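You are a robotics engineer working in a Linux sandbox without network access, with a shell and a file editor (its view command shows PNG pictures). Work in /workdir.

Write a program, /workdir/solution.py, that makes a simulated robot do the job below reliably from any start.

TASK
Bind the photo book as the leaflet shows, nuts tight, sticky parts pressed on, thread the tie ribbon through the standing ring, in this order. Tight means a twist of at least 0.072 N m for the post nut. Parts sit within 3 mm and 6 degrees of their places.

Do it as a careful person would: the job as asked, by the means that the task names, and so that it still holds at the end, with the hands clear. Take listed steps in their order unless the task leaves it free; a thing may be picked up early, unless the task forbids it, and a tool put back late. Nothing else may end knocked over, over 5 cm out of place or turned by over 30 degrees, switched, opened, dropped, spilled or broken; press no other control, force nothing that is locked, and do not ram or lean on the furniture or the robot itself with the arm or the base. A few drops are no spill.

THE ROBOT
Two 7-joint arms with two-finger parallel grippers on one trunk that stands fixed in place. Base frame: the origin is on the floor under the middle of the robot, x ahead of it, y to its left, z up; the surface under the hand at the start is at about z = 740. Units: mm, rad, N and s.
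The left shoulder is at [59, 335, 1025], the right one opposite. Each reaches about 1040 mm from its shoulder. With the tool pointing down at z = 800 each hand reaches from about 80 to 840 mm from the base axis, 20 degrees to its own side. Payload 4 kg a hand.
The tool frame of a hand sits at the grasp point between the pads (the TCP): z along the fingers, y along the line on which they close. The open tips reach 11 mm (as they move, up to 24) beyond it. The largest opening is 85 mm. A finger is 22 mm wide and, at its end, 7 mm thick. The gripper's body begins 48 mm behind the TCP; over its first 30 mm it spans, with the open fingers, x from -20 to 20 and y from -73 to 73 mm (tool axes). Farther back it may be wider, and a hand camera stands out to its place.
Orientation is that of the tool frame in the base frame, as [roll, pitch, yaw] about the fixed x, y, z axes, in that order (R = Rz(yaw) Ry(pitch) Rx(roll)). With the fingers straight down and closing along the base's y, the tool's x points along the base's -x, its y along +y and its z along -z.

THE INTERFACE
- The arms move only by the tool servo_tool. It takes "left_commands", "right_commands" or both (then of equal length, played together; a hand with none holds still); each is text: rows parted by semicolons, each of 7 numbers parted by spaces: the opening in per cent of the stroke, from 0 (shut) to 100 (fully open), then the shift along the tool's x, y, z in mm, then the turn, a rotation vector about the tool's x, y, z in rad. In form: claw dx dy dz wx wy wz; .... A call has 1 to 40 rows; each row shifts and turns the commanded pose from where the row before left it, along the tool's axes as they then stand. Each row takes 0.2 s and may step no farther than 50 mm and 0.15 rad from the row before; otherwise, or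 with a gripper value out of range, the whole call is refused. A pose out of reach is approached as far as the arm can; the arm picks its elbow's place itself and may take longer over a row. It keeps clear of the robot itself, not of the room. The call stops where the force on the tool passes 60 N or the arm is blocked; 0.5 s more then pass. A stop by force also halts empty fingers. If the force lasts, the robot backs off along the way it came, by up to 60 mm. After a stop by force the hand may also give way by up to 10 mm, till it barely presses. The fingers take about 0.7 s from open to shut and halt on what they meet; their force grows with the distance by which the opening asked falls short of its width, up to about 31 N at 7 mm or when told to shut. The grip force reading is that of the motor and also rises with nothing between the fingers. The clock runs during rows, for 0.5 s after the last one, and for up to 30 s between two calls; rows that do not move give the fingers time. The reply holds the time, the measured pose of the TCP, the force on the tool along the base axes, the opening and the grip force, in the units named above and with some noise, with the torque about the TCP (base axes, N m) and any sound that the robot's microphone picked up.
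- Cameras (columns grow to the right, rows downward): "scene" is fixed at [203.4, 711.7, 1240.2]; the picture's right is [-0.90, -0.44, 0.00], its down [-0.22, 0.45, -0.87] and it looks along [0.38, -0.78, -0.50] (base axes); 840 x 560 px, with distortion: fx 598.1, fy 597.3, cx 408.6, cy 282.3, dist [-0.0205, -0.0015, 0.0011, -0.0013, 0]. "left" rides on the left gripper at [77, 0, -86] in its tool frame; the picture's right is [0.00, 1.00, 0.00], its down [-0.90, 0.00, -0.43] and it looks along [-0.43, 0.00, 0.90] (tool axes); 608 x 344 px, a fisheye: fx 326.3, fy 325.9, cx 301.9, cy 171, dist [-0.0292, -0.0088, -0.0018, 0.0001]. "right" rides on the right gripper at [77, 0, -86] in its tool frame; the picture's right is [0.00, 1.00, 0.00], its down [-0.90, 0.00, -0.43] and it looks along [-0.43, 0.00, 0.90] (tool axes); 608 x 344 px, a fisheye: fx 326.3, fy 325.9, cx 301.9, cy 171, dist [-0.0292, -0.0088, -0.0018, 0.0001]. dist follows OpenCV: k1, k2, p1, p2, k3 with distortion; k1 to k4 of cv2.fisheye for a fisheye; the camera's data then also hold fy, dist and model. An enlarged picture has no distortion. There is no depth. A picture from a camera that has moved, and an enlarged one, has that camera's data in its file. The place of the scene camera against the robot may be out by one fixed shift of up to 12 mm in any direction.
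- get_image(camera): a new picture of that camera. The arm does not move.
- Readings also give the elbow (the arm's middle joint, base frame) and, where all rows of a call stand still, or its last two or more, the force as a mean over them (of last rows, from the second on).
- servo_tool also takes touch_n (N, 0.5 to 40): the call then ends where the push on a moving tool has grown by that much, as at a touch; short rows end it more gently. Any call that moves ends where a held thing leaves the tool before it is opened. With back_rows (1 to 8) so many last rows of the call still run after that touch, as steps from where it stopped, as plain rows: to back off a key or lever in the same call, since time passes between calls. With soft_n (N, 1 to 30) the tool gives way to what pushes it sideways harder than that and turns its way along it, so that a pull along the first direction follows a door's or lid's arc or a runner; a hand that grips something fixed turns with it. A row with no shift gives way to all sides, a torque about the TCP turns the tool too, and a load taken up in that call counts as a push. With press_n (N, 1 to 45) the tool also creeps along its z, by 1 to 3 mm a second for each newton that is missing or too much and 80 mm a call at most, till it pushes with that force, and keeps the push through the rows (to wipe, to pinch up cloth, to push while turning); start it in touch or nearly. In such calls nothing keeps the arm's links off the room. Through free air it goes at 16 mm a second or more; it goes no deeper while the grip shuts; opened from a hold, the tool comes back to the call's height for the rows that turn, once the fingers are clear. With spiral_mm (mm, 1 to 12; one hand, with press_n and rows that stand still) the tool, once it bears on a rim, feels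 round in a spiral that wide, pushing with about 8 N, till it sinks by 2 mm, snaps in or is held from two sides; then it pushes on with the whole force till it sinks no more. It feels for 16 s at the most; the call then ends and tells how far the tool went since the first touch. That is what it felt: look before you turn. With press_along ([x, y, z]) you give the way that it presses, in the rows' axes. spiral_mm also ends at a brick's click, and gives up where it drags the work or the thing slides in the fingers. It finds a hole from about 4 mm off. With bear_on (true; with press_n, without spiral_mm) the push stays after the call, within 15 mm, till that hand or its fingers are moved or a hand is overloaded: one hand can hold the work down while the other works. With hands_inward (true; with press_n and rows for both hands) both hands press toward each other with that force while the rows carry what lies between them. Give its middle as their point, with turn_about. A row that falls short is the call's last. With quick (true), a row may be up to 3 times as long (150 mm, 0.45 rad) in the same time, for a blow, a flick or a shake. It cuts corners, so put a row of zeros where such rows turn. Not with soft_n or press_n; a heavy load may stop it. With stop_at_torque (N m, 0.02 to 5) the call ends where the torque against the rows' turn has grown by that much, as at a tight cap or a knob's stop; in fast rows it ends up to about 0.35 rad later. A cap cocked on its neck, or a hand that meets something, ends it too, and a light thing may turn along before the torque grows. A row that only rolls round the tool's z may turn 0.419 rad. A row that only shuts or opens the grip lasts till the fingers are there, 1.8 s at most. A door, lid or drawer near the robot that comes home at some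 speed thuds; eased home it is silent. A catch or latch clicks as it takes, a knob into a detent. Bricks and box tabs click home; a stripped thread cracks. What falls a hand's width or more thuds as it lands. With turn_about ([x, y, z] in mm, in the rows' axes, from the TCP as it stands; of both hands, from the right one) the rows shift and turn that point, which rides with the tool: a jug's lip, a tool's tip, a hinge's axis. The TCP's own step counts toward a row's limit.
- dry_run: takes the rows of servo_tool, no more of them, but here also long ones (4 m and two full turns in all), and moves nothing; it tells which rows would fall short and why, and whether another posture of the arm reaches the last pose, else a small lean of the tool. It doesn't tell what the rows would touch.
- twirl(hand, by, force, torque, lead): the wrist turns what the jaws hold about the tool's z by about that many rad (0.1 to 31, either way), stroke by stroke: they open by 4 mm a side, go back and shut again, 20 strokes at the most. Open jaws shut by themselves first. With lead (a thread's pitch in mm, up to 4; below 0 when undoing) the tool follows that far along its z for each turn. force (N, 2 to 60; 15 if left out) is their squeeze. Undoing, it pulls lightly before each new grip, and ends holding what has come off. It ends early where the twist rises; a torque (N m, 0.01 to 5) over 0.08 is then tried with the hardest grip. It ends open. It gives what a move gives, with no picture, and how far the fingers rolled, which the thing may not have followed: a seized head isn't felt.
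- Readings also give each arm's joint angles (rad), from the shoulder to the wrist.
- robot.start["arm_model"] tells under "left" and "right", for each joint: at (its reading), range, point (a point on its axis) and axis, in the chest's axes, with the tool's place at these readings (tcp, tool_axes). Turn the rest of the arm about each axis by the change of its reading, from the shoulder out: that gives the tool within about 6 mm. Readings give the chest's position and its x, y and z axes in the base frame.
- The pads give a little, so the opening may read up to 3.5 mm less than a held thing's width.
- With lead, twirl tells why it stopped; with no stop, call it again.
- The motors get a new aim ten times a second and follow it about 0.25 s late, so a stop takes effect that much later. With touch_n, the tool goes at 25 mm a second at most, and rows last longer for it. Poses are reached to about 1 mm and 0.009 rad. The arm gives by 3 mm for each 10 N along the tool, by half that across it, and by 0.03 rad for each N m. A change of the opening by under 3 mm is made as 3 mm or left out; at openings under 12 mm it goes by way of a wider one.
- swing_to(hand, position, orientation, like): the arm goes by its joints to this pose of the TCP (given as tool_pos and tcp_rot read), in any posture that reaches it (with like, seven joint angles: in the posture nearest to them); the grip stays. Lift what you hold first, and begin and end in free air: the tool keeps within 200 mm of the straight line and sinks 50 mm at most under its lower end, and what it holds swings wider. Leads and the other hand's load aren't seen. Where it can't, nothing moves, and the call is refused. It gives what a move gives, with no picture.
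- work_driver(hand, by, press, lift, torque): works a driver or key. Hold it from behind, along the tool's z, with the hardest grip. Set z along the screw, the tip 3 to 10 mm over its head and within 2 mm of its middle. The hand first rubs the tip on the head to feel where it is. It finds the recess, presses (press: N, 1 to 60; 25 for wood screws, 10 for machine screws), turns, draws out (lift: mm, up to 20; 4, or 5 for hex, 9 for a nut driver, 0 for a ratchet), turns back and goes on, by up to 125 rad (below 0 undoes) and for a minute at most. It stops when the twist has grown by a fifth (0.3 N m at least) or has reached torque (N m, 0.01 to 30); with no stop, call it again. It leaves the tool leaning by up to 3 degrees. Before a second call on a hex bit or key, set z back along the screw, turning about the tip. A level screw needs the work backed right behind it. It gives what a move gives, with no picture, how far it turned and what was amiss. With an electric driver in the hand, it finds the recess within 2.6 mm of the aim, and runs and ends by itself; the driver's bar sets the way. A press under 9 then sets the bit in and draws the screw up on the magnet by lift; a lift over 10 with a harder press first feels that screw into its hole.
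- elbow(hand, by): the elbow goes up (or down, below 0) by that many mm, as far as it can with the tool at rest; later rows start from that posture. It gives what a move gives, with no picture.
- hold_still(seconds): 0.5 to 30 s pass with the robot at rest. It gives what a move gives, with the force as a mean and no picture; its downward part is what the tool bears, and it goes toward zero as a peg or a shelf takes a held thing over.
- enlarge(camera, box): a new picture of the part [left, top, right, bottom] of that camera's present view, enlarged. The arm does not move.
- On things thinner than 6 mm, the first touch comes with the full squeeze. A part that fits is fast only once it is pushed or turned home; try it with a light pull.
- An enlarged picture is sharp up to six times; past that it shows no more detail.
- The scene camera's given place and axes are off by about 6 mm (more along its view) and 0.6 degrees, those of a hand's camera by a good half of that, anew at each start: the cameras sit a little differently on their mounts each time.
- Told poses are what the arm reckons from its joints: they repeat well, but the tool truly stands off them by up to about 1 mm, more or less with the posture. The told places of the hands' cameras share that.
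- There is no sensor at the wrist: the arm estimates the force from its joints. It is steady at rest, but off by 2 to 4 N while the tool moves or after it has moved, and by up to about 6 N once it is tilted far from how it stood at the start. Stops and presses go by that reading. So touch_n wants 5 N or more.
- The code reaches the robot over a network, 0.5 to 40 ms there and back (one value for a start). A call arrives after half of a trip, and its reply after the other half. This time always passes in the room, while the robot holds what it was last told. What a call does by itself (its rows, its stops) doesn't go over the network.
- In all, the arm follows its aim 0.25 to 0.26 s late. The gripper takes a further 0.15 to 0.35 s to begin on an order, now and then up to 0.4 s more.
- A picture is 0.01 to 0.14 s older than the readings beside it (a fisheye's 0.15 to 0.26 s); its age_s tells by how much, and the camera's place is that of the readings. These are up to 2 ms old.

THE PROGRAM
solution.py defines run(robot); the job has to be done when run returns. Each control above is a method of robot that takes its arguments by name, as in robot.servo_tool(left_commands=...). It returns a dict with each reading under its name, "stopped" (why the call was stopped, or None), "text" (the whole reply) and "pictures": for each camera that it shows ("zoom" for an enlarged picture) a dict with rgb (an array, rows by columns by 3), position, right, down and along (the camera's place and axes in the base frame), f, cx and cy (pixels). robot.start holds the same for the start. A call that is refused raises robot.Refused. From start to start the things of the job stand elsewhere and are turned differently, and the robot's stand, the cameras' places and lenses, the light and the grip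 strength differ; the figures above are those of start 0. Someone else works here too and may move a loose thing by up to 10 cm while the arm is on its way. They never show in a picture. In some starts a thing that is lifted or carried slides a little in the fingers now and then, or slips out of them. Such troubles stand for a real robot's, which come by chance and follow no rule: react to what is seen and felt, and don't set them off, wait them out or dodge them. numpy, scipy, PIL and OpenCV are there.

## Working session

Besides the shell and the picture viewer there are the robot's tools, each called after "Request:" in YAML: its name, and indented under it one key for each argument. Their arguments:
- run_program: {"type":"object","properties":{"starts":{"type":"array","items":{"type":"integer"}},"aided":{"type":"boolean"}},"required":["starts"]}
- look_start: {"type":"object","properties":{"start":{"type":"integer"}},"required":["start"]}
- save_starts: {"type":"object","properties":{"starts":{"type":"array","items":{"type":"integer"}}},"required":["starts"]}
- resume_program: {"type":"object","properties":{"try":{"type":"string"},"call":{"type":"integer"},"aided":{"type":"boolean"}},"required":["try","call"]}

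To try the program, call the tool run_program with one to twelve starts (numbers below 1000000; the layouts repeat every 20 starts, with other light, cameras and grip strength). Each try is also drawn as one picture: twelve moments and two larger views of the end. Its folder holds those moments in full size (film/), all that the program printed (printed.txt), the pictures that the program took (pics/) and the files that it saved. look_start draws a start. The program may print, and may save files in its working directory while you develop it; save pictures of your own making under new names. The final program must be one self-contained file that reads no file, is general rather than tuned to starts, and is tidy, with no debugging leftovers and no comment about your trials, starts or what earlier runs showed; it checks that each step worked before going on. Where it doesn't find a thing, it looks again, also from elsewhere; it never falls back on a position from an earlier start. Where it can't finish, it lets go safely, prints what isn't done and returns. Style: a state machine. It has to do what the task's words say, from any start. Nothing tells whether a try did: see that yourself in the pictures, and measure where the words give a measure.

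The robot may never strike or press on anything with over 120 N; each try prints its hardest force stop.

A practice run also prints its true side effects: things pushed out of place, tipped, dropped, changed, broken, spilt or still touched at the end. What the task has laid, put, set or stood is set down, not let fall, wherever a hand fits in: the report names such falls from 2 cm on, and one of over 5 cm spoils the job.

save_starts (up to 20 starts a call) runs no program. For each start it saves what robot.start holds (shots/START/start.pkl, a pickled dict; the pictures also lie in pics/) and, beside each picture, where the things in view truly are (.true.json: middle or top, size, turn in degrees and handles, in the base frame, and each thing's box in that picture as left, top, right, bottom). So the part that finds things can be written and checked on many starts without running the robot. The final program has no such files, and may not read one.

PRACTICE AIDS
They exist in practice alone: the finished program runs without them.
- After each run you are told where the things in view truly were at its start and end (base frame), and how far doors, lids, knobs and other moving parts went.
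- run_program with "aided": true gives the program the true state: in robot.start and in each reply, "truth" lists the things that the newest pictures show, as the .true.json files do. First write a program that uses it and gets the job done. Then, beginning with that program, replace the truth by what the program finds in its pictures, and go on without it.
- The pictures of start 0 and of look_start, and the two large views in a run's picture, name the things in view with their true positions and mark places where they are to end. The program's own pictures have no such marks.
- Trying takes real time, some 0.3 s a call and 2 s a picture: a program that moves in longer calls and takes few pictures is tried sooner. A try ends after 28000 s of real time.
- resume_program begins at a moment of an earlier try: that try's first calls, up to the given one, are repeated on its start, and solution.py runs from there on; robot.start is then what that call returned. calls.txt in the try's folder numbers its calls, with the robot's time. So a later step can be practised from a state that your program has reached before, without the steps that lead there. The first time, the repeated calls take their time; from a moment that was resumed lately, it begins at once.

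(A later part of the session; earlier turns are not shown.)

Request:
run_program:
  starts: [2,8,17,15,0,9,6]

```text
start 2: the program ran to its end; ended at 1064 s after 683 calls; force stops 0; side effects: none; picture: runs/049_start2/film.png
truly, at the start (base frame, mm): green cover tag middle [596.0, -372.0, 755.0], turned -91.0 degrees; back cover middle [599.0, -217.0, 773.0], turned -91.0 degrees; blue photo page middle [605.0, 140.0, 756.0], turned -94.0 degrees; spacer strip middle [683.0, -191.0, 755.0], turned -91.0 degrees; yellow photo page middle [692.0, 267.0, 756.0], turned -91.0 degrees; spacer strip middle [682.0, -239.0, 755.0], turned -91.0 degrees; purple photo page middle [522.0, 142.0, 756.0], turned -90.0 degrees; spacer strip middle [681.0, -287.0, 755.0], turned -91.0 degrees; orange photo page middle [688.0, 137.0, 756.0], turned -93.0 degrees; spacer strip middle [680.0, -335.0, 755.0], turned -91.0 degrees; teal photo page middle [526.0, 272.0, 756.0], turned -91.0 degrees; spacer strip middle [679.0, -383.0, 755.0], turned -91.0 degrees; front cover middle [609.0, 270.0, 755.0], turned -92.0 degrees; white cover tag middle [517.0, -199.0, 755.0], turned -91.0 degrees; heart sticker middle [516.0, -276.0, 756.0], turned -91.0 degrees; standing ring middle [537.0, -423.0, 753.0], turned -179.0 degrees
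truly, at the end (base frame, mm): green cover tag middle [596.0, -372.0, 755.0], turned -91.0 degrees; back cover middle [685.0, -45.0, 809.0], turned -90.0 degrees; blue photo page middle [605.0, 140.0, 756.0], turned -94.0 degrees; spacer strip middle [683.0, -191.0, 755.0], turned -91.0 degrees; yellow photo page middle [692.0, 267.0, 756.0], turned -91.0 degrees; spacer strip middle [682.0, -239.0, 755.0], turned -91.0 degrees; purple photo page middle [522.0, 142.0, 756.0], turned -90.0 degrees; spacer strip middle [681.0, -287.0, 755.0], turned -91.0 degrees; orange photo page middle [688.0, 137.0, 756.0], turned -93.0 degrees; spacer strip middle [680.0, -335.0, 755.0], turned -91.0 degrees; teal photo page middle [526.0, 272.0, 756.0], turned -91.0 degrees; spacer strip middle [679.0, -383.0, 755.0], turned -91.0 degrees; front cover middle [609.0, 270.0, 755.0], turned -92.0 degrees; white cover tag middle [517.0, -199.0, 755.0], turned -91.0 degrees; heart sticker middle [516.0, -276.0, 756.0], turned -91.0 degrees; standing ring middle [686.0, -79.0, 803.0], turned -90.0 degrees

start 8: the program ran to its end; ended at 1317 s after 794 calls; force stops 0; side effects: none; picture: runs/049_start8/film.png
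truly, at the start (base frame, mm): green cover tag middle [602.0, -287.0, 755.0], turned -90.0 degrees; back cover middle [510.0, -116.0, 775.0], turned 82.0 degrees; blue photo page middle [584.0, 266.0, 756.0], turned -92.0 degrees; spacer strip middle [685.0, -104.0, 755.0], turned -90.0 degrees; yellow photo page middle [666.0, 396.0, 756.0], turned -89.0 degrees; spacer strip middle [685.0, -152.0, 755.0], turned -90.0 degrees; purple photo page middle [501.0, 265.0, 756.0], turned -88.0 degrees; spacer strip middle [685.0, -200.0, 755.0], turned -90.0 degrees; orange photo page middle [667.0, 266.0, 756.0], turned -91.0 degrees; spacer strip middle [685.0, -248.0, 755.0], turned -90.0 degrees; teal photo page middle [500.0, 395.0, 756.0], turned -89.0 degrees; spacer strip middle [685.0, -296.0, 755.0], turned -90.0 degrees; front cover middle [583.0, 396.0, 755.0], turned -90.0 degrees; heart sticker middle [520.0, -192.0, 756.0], turned -90.0 degrees; standing ring middle [546.0, -204.0, 756.0], turned -109.0 degrees; post nut middle [521.0, -337.0, 748.0], turned 61.0 degrees
truly, at the end (base frame, mm): green cover tag middle [602.0, -286.0, 755.0], turned -90.0 degrees; back cover middle [685.0, 55.0, 809.0], turned -90.0 degrees; blue photo page middle [584.0, 266.0, 756.0], turned -92.0 degrees; spacer strip middle [685.0, -104.0, 755.0], turned -90.0 degrees; yellow photo page middle [666.0, 396.0, 756.0], turned -89.0 degrees; spacer strip middle [685.0, -152.0, 755.0], turned -90.0 degrees; purple photo page middle [501.0, 265.0, 756.0], turned -88.0 degrees; spacer strip middle [685.0, -200.0, 755.0], turned -90.0 degrees; orange photo page middle [667.0, 266.0, 756.0], turned -91.0 degrees; spacer strip middle [685.0, -248.0, 755.0], turned -90.0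 degrees; teal photo page middle [500.0, 395.0, 756.0], turned -89.0 degrees; spacer strip middle [685.0, -296.0, 755.0], turned -90.0 degrees; front cover middle [583.0, 396.0, 755.0], turned -90.0 degrees; white cover tag middle [519.0, -115.0, 755.0], turned -90.0 degrees; heart sticker middle [520.0, -192.0, 756.0], turned -90.0 degrees; standing ring middle [685.0, 22.0, 803.0], turned 91.0 degrees

start 17: the program ran to its end; ended at 912 s after 610 calls; force stops 0; side effects: none; picture: runs/049_start17/film.png
truly, at the start (base frame, mm): green cover tag middle [580.0, -326.0, 755.0], turned -93.0 degrees; back cover middle [589.0, -171.0, 773.0], turned -93.0 degrees; blue photo page middle [600.0, 206.0, 756.0], turned -97.0 degrees; spacer strip middle [673.0, -148.0, 755.0], turned -93.0 degrees; yellow photo page middle [695.0, 328.0, 756.0], turned -94.0 degrees; spacer strip middle [670.0, -196.0, 755.0], turned -93.0 degrees; purple photo page middle [517.0, 214.0, 756.0], turned -93.0 degrees; spacer strip middle [668.0, -244.0, 755.0], turned -93.0 degrees; orange photo page middle [682.0, 198.0, 756.0], turned -96.0 degrees; spacer strip middle [665.0, -292.0, 755.0], turned -93.0 degrees; teal photo page middle [529.0, 344.0, 756.0], turned -94.0 degrees; spacer strip middle [662.0, -339.0, 755.0], turned -89.0 degrees; front cover middle [612.0, 336.0, 755.0], turned -95.0 degrees; white cover tag middle [507.0, -150.0, 755.0], turned -93.0 degrees; heart sticker middle [503.0, -227.0, 756.0], turned -93.0 degrees; standing ring middle [661.0, -389.0, 750.0], turned 171.0 degrees
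truly, at the end (base frame, mm): green cover tag middle [580.0, -326.0, 755.0], turned -93.0 degrees; back cover middle [599.0, 30.0, 771.0], turned 118.0 degrees; blue photo page middle [600.0, 206.0, 756.0], turned -97.0 degrees; spacer strip middle [673.0, -148.0, 755.0], turned -93.0 degrees; yellow photo page middle [695.0, 328.0, 756.0], turned -94.0 degrees; spacer strip middle [670.0, -196.0, 755.0], turned -93.0 degrees; purple photo page middle [517.0, 214.0, 756.0], turned -93.0 degrees; spacer strip middle [668.0, -244.0, 755.0], turned -93.0 degrees; orange photo page middle [682.0, 198.0, 756.0], turned -96.0 degrees; spacer strip middle [665.0, -292.0, 755.0], turned -93.0 degrees; teal photo page middle [529.0, 344.0, 756.0], turned -94.0 degrees; spacer strip middle [662.0, -339.0, 755.0], turned -89.0 degrees; front cover middle [612.0, 336.0, 755.0], turned -95.0 degrees; white cover tag middle [507.0, -150.0, 755.0], turned -93.0 degrees; heart sticker middle [503.0, -227.0, 756.0], turned -93.0 degrees; standing ring middle [684.0, -30.0, 799.0], turned 90.0 degrees

start 15: the program ran to its end; ended at 1447 s after 883 calls; force stops 0; side effects: none; picture: runs/049_start15/film.png
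truly, at the start (base frame, mm): green cover tag middle [552.0, -337.0, 756.0], turned -90.0 degrees; back cover middle [523.0, -363.0, 772.0], turned -134.0 degrees; blue photo page middle [561.0, 205.0, 756.0], turned -94.0 degrees; spacer strip middle [635.0, -154.0, 755.0], turned -90.0 degrees; yellow photo page middle [648.0, 333.0, 756.0], turned -91.0 degrees; spacer strip middle [635.0, -202.0, 755.0], turned -90.0 degrees; purple photo page middle [478.0, 208.0, 756.0], turned -90.0 degrees; spacer strip middle [635.0, -250.0, 755.0], turned -90.0 degrees; orange photo page middle [644.0, 203.0, 756.0], turned -93.0 degrees; spacer strip middle [635.0, -298.0, 755.0], turned -90.0 degrees; teal photo page middle [482.0, 338.0, 756.0], turned -91.0 degrees; spacer strip middle [635.0, -346.0, 755.0], turned -90.0 degrees; front cover middle [565.0, 335.0, 755.0], turned -92.0 degrees; white cover tag middle [469.0, -165.0, 755.0], turned -90.0 degrees; heart sticker middle [470.0, -242.0, 756.0], turned -90.0 degrees; standing ring middle [642.0, -205.0, 767.0], turned -144.0 degrees
truly, at the end (base frame, mm): green cover tag middle [525.0, 78.0, 753.0], turned -47.0 degrees; back cover middle [524.0, 41.0, 772.0], turned -91.0 degrees; blue photo page middle [561.0, 205.0, 756.0], turned -94.0 degrees; spacer strip middle [635.0, -154.0, 755.0], turned -90.0 degrees; yellow photo page middle [648.0, 333.0, 756.0], turned -91.0 degrees; spacer strip middle [626.0, -37.0, 796.0], turned -36.0 degrees; purple photo page middle [478.0, 208.0, 756.0], turned -90.0 degrees; spacer strip middle [635.0, -250.0, 755.0], turned -90.0 degrees; orange photo page middle [644.0, 203.0, 756.0], turned -93.0 degrees; spacer strip middle [635.0, -298.0, 755.0], turned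 -90.0 degrees; teal photo page middle [482.0, 338.0, 756.0], turned -91.0 degrees; spacer strip middle [635.0, -346.0, 755.0], turned -90.0 degrees; front cover middle [565.0, 335.0, 755.0], turned -92.0 degrees; white cover tag middle [469.0, -165.0, 755.0], turned -90.0 degrees; heart sticker middle [470.0, -242.0, 756.0], turned -90.0 degrees; standing ring middle [635.0, -29.0, 805.0], turned -89.0 degrees

start 0: the program ran to its end; ended at 1237 s after 739 calls; force stops 0; side effects: none; picture: runs/049_start0/film.png
truly, at the start (base frame, mm): green cover tag middle [432.0, -393.0, 763.0], turned -88.0 degrees; back cover middle [407.0, -430.0, 771.0], turned 132.0 degrees; blue photo page middle [443.0, 150.0, 756.0], turned -92.0 degrees; spacer strip middle [514.0, -208.0, 755.0], turned -89.0 degrees; yellow photo page middle [527.0, 279.0, 756.0], turned -89.0 degrees; spacer strip middle [515.0, -256.0, 755.0], turned -89.0 degrees; purple photo page middle [360.0, 151.0, 756.0], turned -88.0 degrees; spacer strip middle [515.0, -304.0, 755.0], turned -89.0 degrees; orange photo page middle [526.0, 149.0, 756.0], turned -91.0 degrees; spacer strip middle [516.0, -352.0, 755.0], turned -89.0 degrees; teal photo page middle [361.0, 281.0, 756.0], turned -89.0 degrees; spacer strip middle [516.0, -400.0, 755.0], turned -91.0 degrees; front cover middle [444.0, 280.0, 755.0], turned -90.0 degrees; white cover tag middle [348.0, -220.0, 755.0], turned -89.0 degrees; heart sticker middle [350.0, -297.0, 756.0], turned -89.0 degrees; standing ring middle [507.0, -439.0, 754.0], turned 33.0 degrees
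truly, at the end (base frame, mm): green cover tag middle [433.0, -392.0, 755.0], turned -89.0 degrees; back cover middle [535.0, -45.0, 809.0], turned -90.0 degrees; blue photo page middle [443.0, 150.0, 756.0], turned -92.0 degrees; spacer strip middle [514.0, -208.0, 755.0], turned -89.0 degrees; yellow photo page middle [527.0, 279.0, 756.0], turned -89.0 degrees; spacer strip middle [515.0, -256.0, 755.0], turned -89.0 degrees; purple photo page middle [360.0, 151.0, 756.0], turned -88.0 degrees; spacer strip middle [515.0, -304.0, 755.0], turned -89.0 degrees; orange photo page middle [526.0, 149.0, 756.0], turned -91.0 degrees; spacer strip middle [516.0, -352.0, 755.0], turned -89.0 degrees; teal photo page middle [361.0, 281.0, 756.0], turned -89.0 degrees; spacer strip middle [516.0, -400.0, 755.0], turned -91.0 degrees; front cover middle [444.0, 280.0, 755.0], turned -90.0 degrees; white cover tag middle [348.0, -220.0, 755.0], turned -89.0 degrees; heart sticker middle [350.0, -297.0, 756.0], turned -89.0 degrees; standing ring middle [537.0, -78.0, 803.0], turned 90.0 degrees

start 9: the program ran to its end; ended at 1148 s after 726 calls; force stops 0; side effects: none; picture: runs/049_start9/film.png
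truly, at the start (base frame, mm): green cover tag middle [484.0, -377.0, 760.0], turned -89.0 degrees; back cover middle [499.0, -426.0, 770.0], turned 97.0 degrees; blue photo page middle [497.0, 165.0, 756.0], turned -91.0 degrees; spacer strip middle [562.0, -191.0, 755.0], turned -89.0 degrees; yellow photo page middle [577.0, 297.0, 756.0], turned -88.0 degrees; spacer strip middle [563.0, -239.0, 755.0], turned -89.0 degrees; purple photo page middle [414.0, 163.0, 756.0], turned -87.0 degrees; spacer strip middle [564.0, -287.0, 755.0], turned -89.0 degrees; orange photo page middle [580.0, 167.0, 756.0], turned -90.0 degrees; spacer strip middle [565.0, -335.0, 755.0], turned -89.0 degrees; teal photo page middle [411.0, 293.0, 756.0], turned -88.0 degrees; spacer strip middle [566.0, -383.0, 755.0], turned -89.0 degrees; front cover middle [494.0, 295.0, 755.0], turned -89.0 degrees; white cover tag middle [396.0, -206.0, 755.0], turned -89.0 degrees; heart sticker middle [399.0, -283.0, 756.0], turned -89.0 degrees; standing ring middle [508.0, -189.0, 760.0], turned 172.0 degrees
truly, at the end (base frame, mm): green cover tag middle [483.0, -376.0, 755.0], turned -89.0 degrees; back cover middle [585.0, -45.0, 809.0], turned -90.0 degrees; blue photo page middle [497.0, 165.0, 756.0], turned -91.0 degrees; spacer strip middle [562.0, -191.0, 755.0], turned -89.0 degrees; yellow photo page middle [577.0, 297.0, 756.0], turned -88.0 degrees; spacer strip middle [563.0, -239.0, 755.0], turned -89.0 degrees; purple photo page middle [414.0, 163.0, 756.0], turned -87.0 degrees; spacer strip middle [564.0, -287.0, 755.0], turned -89.0 degrees; orange photo page middle [580.0, 167.0, 756.0], turned -90.0 degrees; spacer strip middle [565.0, -335.0, 755.0], turned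 -89.0 degrees; teal photo page middle [411.0, 293.0, 756.0], turned -88.0 degrees; spacer strip middle [566.0, -383.0, 755.0], turned -89.0 degrees; front cover middle [494.0, 295.0, 755.0], turned -89.0 degrees; white cover tag middle [396.0, -206.0, 755.0], turned -89.0 degrees; heart sticker middle [399.0, -283.0, 756.0], turned -89.0 degrees; standing ring middle [586.0, -79.0, 803.0], turned -89.0 degrees

start 6: the program ran to its end; ended at 1182 s after 732 calls; force stops 0; side effects: none; picture: runs/049_start6/film.png
truly, at the start (base frame, mm): green cover tag middle [450.0, -381.0, 758.0], turned -90.0 degrees; back cover middle [485.0, -424.0, 770.0], turned 116.0 degrees; blue photo page middle [454.0, 181.0, 756.0], turned -89.0 degrees; spacer strip middle [532.0, -197.0, 755.0], turned -90.0 degrees; yellow photo page middle [529.0, 316.0, 756.0], turned -86.0 degrees; spacer strip middle [532.0, -245.0, 755.0], turned -90.0 degrees; purple photo page middle [371.0, 176.0, 756.0], turned -85.0 degrees; spacer strip middle [533.0, -293.0, 755.0], turned -90.0 degrees; orange photo page middle [537.0, 186.0, 756.0], turned -88.0 degrees; spacer strip middle [533.0, -341.0, 755.0], turned -90.0 degrees; teal photo page middle [364.0, 306.0, 756.0], turned -86.0 degrees; spacer strip middle [535.0, -389.0, 755.0], turned -90.0 degrees; front cover middle [446.0, 311.0, 755.0], turned -87.0 degrees; white cover tag middle [366.0, -209.0, 755.0], turned -90.0 degrees; heart sticker middle [367.0, -286.0, 756.0], turned -90.0 degrees; standing ring middle [371.0, -179.0, 766.0], turned 105.0 degrees
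truly, at the end (base frame, mm): green cover tag middle [451.0, -381.0, 755.0], turned -91.0 degrees; back cover middle [535.0, -45.0, 809.0], turned -90.0 degrees; blue photo page middle [454.0, 181.0, 756.0], turned -89.0 degrees; spacer strip middle [532.0, -197.0, 755.0], turned -90.0 degrees; yellow photo page middle [529.0, 316.0, 756.0], turned -86.0 degrees; spacer strip middle [532.0, -245.0, 755.0], turned -90.0 degrees; purple photo page middle [371.0, 176.0, 756.0], turned -85.0 degrees; spacer strip middle [533.0, -293.0, 755.0], turned -90.0 degrees; orange photo page middle [537.0, 186.0, 756.0], turned -88.0 degrees; spacer strip middle [533.0, -341.0, 755.0], turned -90.0 degrees; teal photo page middle [364.0, 306.0, 756.0], turned -86.0 degrees; spacer strip middle [535.0, -389.0, 755.0], turned -90.0 degrees; front cover middle [446.0, 311.0, 755.0], turned -87.0 degrees; white cover tag middle [366.0, -209.0, 755.0], turned -90.0 degrees; heart sticker middle [367.0, -286.0, 756.0], turned -90.0 degrees; standing ring middle [536.0, -79.0, 803.0], turned -90.0 degrees
```

```bash
cd /workdir; for d in runs/049*; do echo "#### $d"; awk '/RIBBON call/{f=1} f||/While|Error|END/' $d/out.txt | grep -vE "jaws|STOP play/go/lower/pinch_up" | cut -c1-125 | head -24; done
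```

```text
#### runs/049_start0
== 7 RIBBON call 235 t 445.7 pic 37 laid 0 fail 0 17:29:08
    ends 37 [(array([ 15., 122.]), -1), (array([-17., 132.]), -1)] 33 0.2s
    pinch [ 15. 122.] lean 2
    ends 38 [(array([-17., 132.]), 0), (array([17., 73.]), -15)] 34 0.2s
    pinch [17. 73.] lean 2
    ribbon [39, 40, 41] survey/insert 4928 [-44.8  -11.34   7.99] [-21.3   -0.84  20.99]
    STOP play/go/insert/ribbon touch [564.1, -84.7, 823.6] [-2.0, -1.8, 5.1]
While threading the ribbon: the fingers meet something behind the standing ring.
== 8 RIBBON call 299 t 553.4 pic 42 laid 0 fail 1 17:31:10
    ribbon [42, 43] is_threaded/ribbon 0
    ends 44 [(array([-18., 132.]), 5)] 31 0.2s
    pinch [-18. 132.] lean 2
    ends 45 [] 28 0.2s
    pinch [-10.  93.] lean 2
    ends 46 [] 28 0.4s
    pinch [-18.  78.] lean 2
    ends 47 [] 23 0.3s
    pinch [29. 95.] lean 2
    ends 48 [] 29 0.6s
    pinch [-26.  89.] lean 2
    ends 49 [] 31 0.7s
    pinch [-5. 93.] lean 2
    ends 50 [] 19 1.2s
    pinch [ -3. 149.] lean 2
#### runs/049_start15
While laying the back cover in the jig: the back cover does not go between the guides.
While sticking on the standing ring: the standing ring has moved.
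While sticking on the standing ring: the standing ring has stuck beside its place.
== 10 RIBBON call 363 t 656.2 pic 53 laid 0 fail 0 17:32:44
    ends 53 [(array([-16., 132.]), 0), (array([ 16., 122.]), 0)] 28 0.3s
    pinch [ 16. 122.] lean 11
    ends 54 [(array([-16., 132.]), 0), (array([ 15., 119.]), -9)] 21 0.3s
    pinch [ 16. 122.] lean 12
    ends 55 [(array([-16., 132.]), -1), (array([22., 81.]), 67)] 28 0.5s
    pinch [-16. 129.] lean 16
    ends 56 [(array([-16., 129.]), -11), (array([ 3., 94.]), -5)] 37 0.7s
    pinch [ 3. 94.] lean 8
    ends 57 [(array([-16., 129.]), -11), (array([24., 82.]), 65)] 26 0.6s
    pinch [-15. 132.] lean 18
    ends 58 [(array([24., 82.]), 66), (array([-15.,  71.]), -11)] 34 0.3s
    pinch [-15.  71.] lean 6
    ribbon [59, 60, 61] survey/insert 3749 [-43.58  -4.68  -1.92] [-33.08   2.32  21.58]
While threading the ribbon: no free end of the right length shows at the fingers.
== 11 RIBBON call 496 t 864.3 pic 62 laid 0 fail 1 17:35:45
    ribbon [62, 63] is_threaded/ribbon 0
    ends 64 [] 16 0.6s
    pinch [11. 99.] lean 8
    ends 65 [(array([33., 84.]), 45)] 14 1.0s
    pinch [31. 86.] lean 4
#### runs/049_start17
While laying the back cover in the jig: the right arm was stopped on its way.
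== 8 RIBBON call 228 t 394.4 pic 38 laid 0 fail 0 17:28:43
    ends 38 [] 0 0.2s
    ends 39 [(array([-15., 132.]), -1), (array([ 17., 122.]), 0)] 40 0.2s
    pinch [ 17. 125.] lean 21
    ends 40 [(array([-14., 132.]), 2), (array([20., 87.]), 86)] 14 0.2s
    pinch [-14. 129.] lean 24
    ends 41 [(array([21., 86.]), 89)] 6 0.2s
    pinch [-0. 94.] lean 16
    ends 42 [(array([23., 87.]), 89)] 12 0.2s
    pinch [-1. 94.] lean 18
    ends 43 [] 36 0.5s
    ends 44 [] 34 0.6s
    pinch [-23. 109.] lean 19
    ends 45 [(array([11., 95.]), 98)] 34 0.5s
    ends 46 [] 4 0.5s
    ends 47 [(array([11., 95.]), 97)] 27 0.4s
    ends 48 [(array([11., 95.]), 98)] 23 0.4s
    ends 49 [(array([11., 95.]), 97)] 20 0.4s
While threading the ribbon: no end of the ribbon can be got hold of.
== 9 RIBBON call 354 t 580.1 pic 50 laid 0 fail 1 17:31:17
    ribbon [50, 51] is_threaded/ribbon 0
    ends 52 [] 3 0.3s
    ends 53 [(array([11., 95.]), 97)] 31 0.4s
#### runs/049_start2
== 7 RIBBON call 234 t 425.7 pic 37 laid 0 fail 0 17:29:01
    ends 37 [(array([-16., 132.]), -1), (array([ 16., 122.]), 0)] 27 0.2s
    pinch [ 16. 122.] lean 16
    ends 38 [(array([-16., 133.]), 0), (array([ 15., 119.]), -19)] 28 0.2s
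    pinch [ 16. 122.] lean 20
    ends 39 [(array([-16., 133.]), 0)] 34 0.2s
    pinch [-17. 130.] lean 20
    ends 40 [(array([-18., 128.]), -12)] 40 0.2s
    pinch [-18. 128.] lean 23
    ends 41 [(array([-17., 125.]), 1)] 39 0.2s
    pinch [-17. 128.] lean 20
    ends 42 [(array([-31.,  86.]), -52)] 34 0.4s
    pinch [28. 77.] lean 8
    ends 43 [(array([-30.,  86.]), -52)] 25 0.2s
    ends 44 [] 23 0.2s
    pinch [-10. 122.] lean 19
    ends 45 [(array([-35.,  86.]), -51)] 30 0.4s
    ends 46 [(array([-35.,  86.]), -52)] 27 0.3s
    pinch [-38.  81.] lean 16
    ends 47 [] 15 0.6s
    ends 48 [] 19 0.4s
While threading the ribbon: no end of the ribbon can be got hold of.
== 8 RIBBON call 401 t 678.1 pic 49 laid 0 fail 1 17:32:35
    ribbon [49, 50] is_threaded/ribbon 0
#### runs/049_start6
== 7 RIBBON call 235 t 443.9 pic 37 laid 0 fail 0 17:29:25
    ends 37 [(array([-16., 132.]), -1), (array([ 16., 122.]), 0)] 22 0.2s
    pinch [ 16. 122.] lean 2
    ends 38 [(array([ 17., 120.]), 8), (array([-16., 133.]), 0)] 26 0.2s
    pinch [ 17. 123.] lean 2
    ends 39 [(array([-16., 132.]), 0)] 47 0.3s
    pinch [-16. 129.] lean 2
    ends 40 [] 38 0.3s
    pinch [15. 91.] lean 2
    ends 41 [] 23 0.5s
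    pinch [-24.  88.] lean 2
    ends 42 [] 9 0.3s
    pinch [ 20. 126.] lean 2
    ends 43 [] 32 0.2s
    pinch [-12. 129.] lean 2
    ends 44 [] 28 0.3s
    pinch [-18. 154.] lean 2
    ends 45 [] 15 0.5s
    pinch [  3. 176.] lean 2
    ends 46 [] 1 0.7s
    pinch [-18. 211.] lean 8
    ends 47 [] 4 0.3s
    ends 48 [] 6 0.8s
    pinch [ 10. 235.] lean 10
#### runs/049_start8
== 7 RIBBON call 234 t 418.1 pic 37 laid 0 fail 0 17:29:16
    ends 37 [(array([ 17., 122.]), 0), (array([-15., 132.]), 0)] 26 0.2s
    pinch [ 17. 122.] lean 18
    ends 38 [(array([ 16., 119.]), -5), (array([-16., 132.]), 0)] 22 0.2s
    pinch [ 16. 122.] lean 17
    ends 39 [(array([-15., 132.]), 0), (array([ 17., 115.]), -1)] 49 0.2s
    pinch [ 17. 112.] lean 16
    ends 40 [(array([-15., 132.]), -1)] 38 0.4s
    pinch [-15. 132.] lean 17
    ends 41 [(array([18., 70.]), -2), (array([-17.,  70.]), 6)] 34 0.4s
    pinch [18. 70.] lean 9
    ribbon [42, 43, 44] survey/insert 5550 [-39.22 -13.65  10.13] [-12.72  -2.15  25.63]
    ribbon [45, 46, 47] survey/insert 4854 [ -2.67  -6.05 -11.22] [20.83  3.45  6.78]
    over lean 4 [14.41 -2.8  -5.84] corner [-5.57  3.05 -6.92]
    ribbon [49, 50] is_threaded/ribbon 1348 [-19.5   0.5 -14. ] [-14.5   8.   -5.5]
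    ribbon [49, 50] is_threaded/ribbon 1688 [ 14.5  -4.5 -14. ] [19.5  3.  -5.5]
    ribbon [49, 50] is_threaded/ribbon 0
While threading the ribbon: the ribbon does not run through the standing ring.
== 8 RIBBON call 374 t 641.7 pic 51 laid 0 fail 1 17:32:44
    ribbon [51, 52] is_threaded/ribbon 1422 [-19.5  -4.  -14. ] [-14.5   7.   -5.5]
    ribbon [51, 52] is_threaded/ribbon 1655 [ 14.5  -2.5 -14. ] [19.5  5.5 -5.5]
    ribbon [51, 52] is_threaded/ribbon 0
    ends 53 [(array([-16.,  70.]), -1)] 22 0.2s
    pinch [-16.  70.] lean 7
#### runs/049_start9
== 7 RIBBON call 232 t 432.6 pic 37 laid 0 fail 0 17:29:02
    ends 37 [(array([-15., 132.]), 0), (array([ 18., 122.]), 0)] 34 0.2s
    pinch [ 18. 122.] lean 2
    ends 38 [(array([-14., 133.]), 0)] 11 0.2s
    pinch [-14. 136.] lean 4
    ends 39 [(array([-14., 129.]), 2)] 36 0.2s
    pinch [-14. 126.] lean 3
    ends 40 [(array([-13., 127.]), 12)] 29 0.3s
    pinch [-13. 127.] lean 3
    ends 41 [] 25 0.4s
    pinch [-16.  94.] lean 2
    ends 42 [] 43 0.4s
    pinch [-10.  89.] lean 2
    ends 43 [] 23 0.4s
    pinch [ 11. 131.] lean 2
    ends 44 [] 12 0.3s
    pinch [  5. 174.] lean 12
    ends 45 [] 6 0.3s
    ends 46 [] 4 0.3s
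    pinch [ 10. 191.] lean 23
    ends 47 [] 11 0.6s
    ends 48 [] 11 0.6s
    pinch [-18. 201.] lean 19
While threading the ribbon: no end of the ribbon can be got hold of.
```

```bash
cd /workdir; wc -l src/*.py; ls runs | tail -20
```

```text
  127 src/a_geometry.py
  339 src/b_robot.py
  319 src/c_measure.py
  276 src/d_parts.py
  258 src/e_hand.py
  225 src/e_ribbon.py
  562 src/f_job.py
 2106 total
046_start3
046_start8
047_start1
047_start12
047_start13
047_start14
047_start19
047_start6
048_start1
048_start12
048_start13
048_start14
048_start19
049_start0
049_start15
049_start17
049_start2
049_start6
049_start8
049_start9
```

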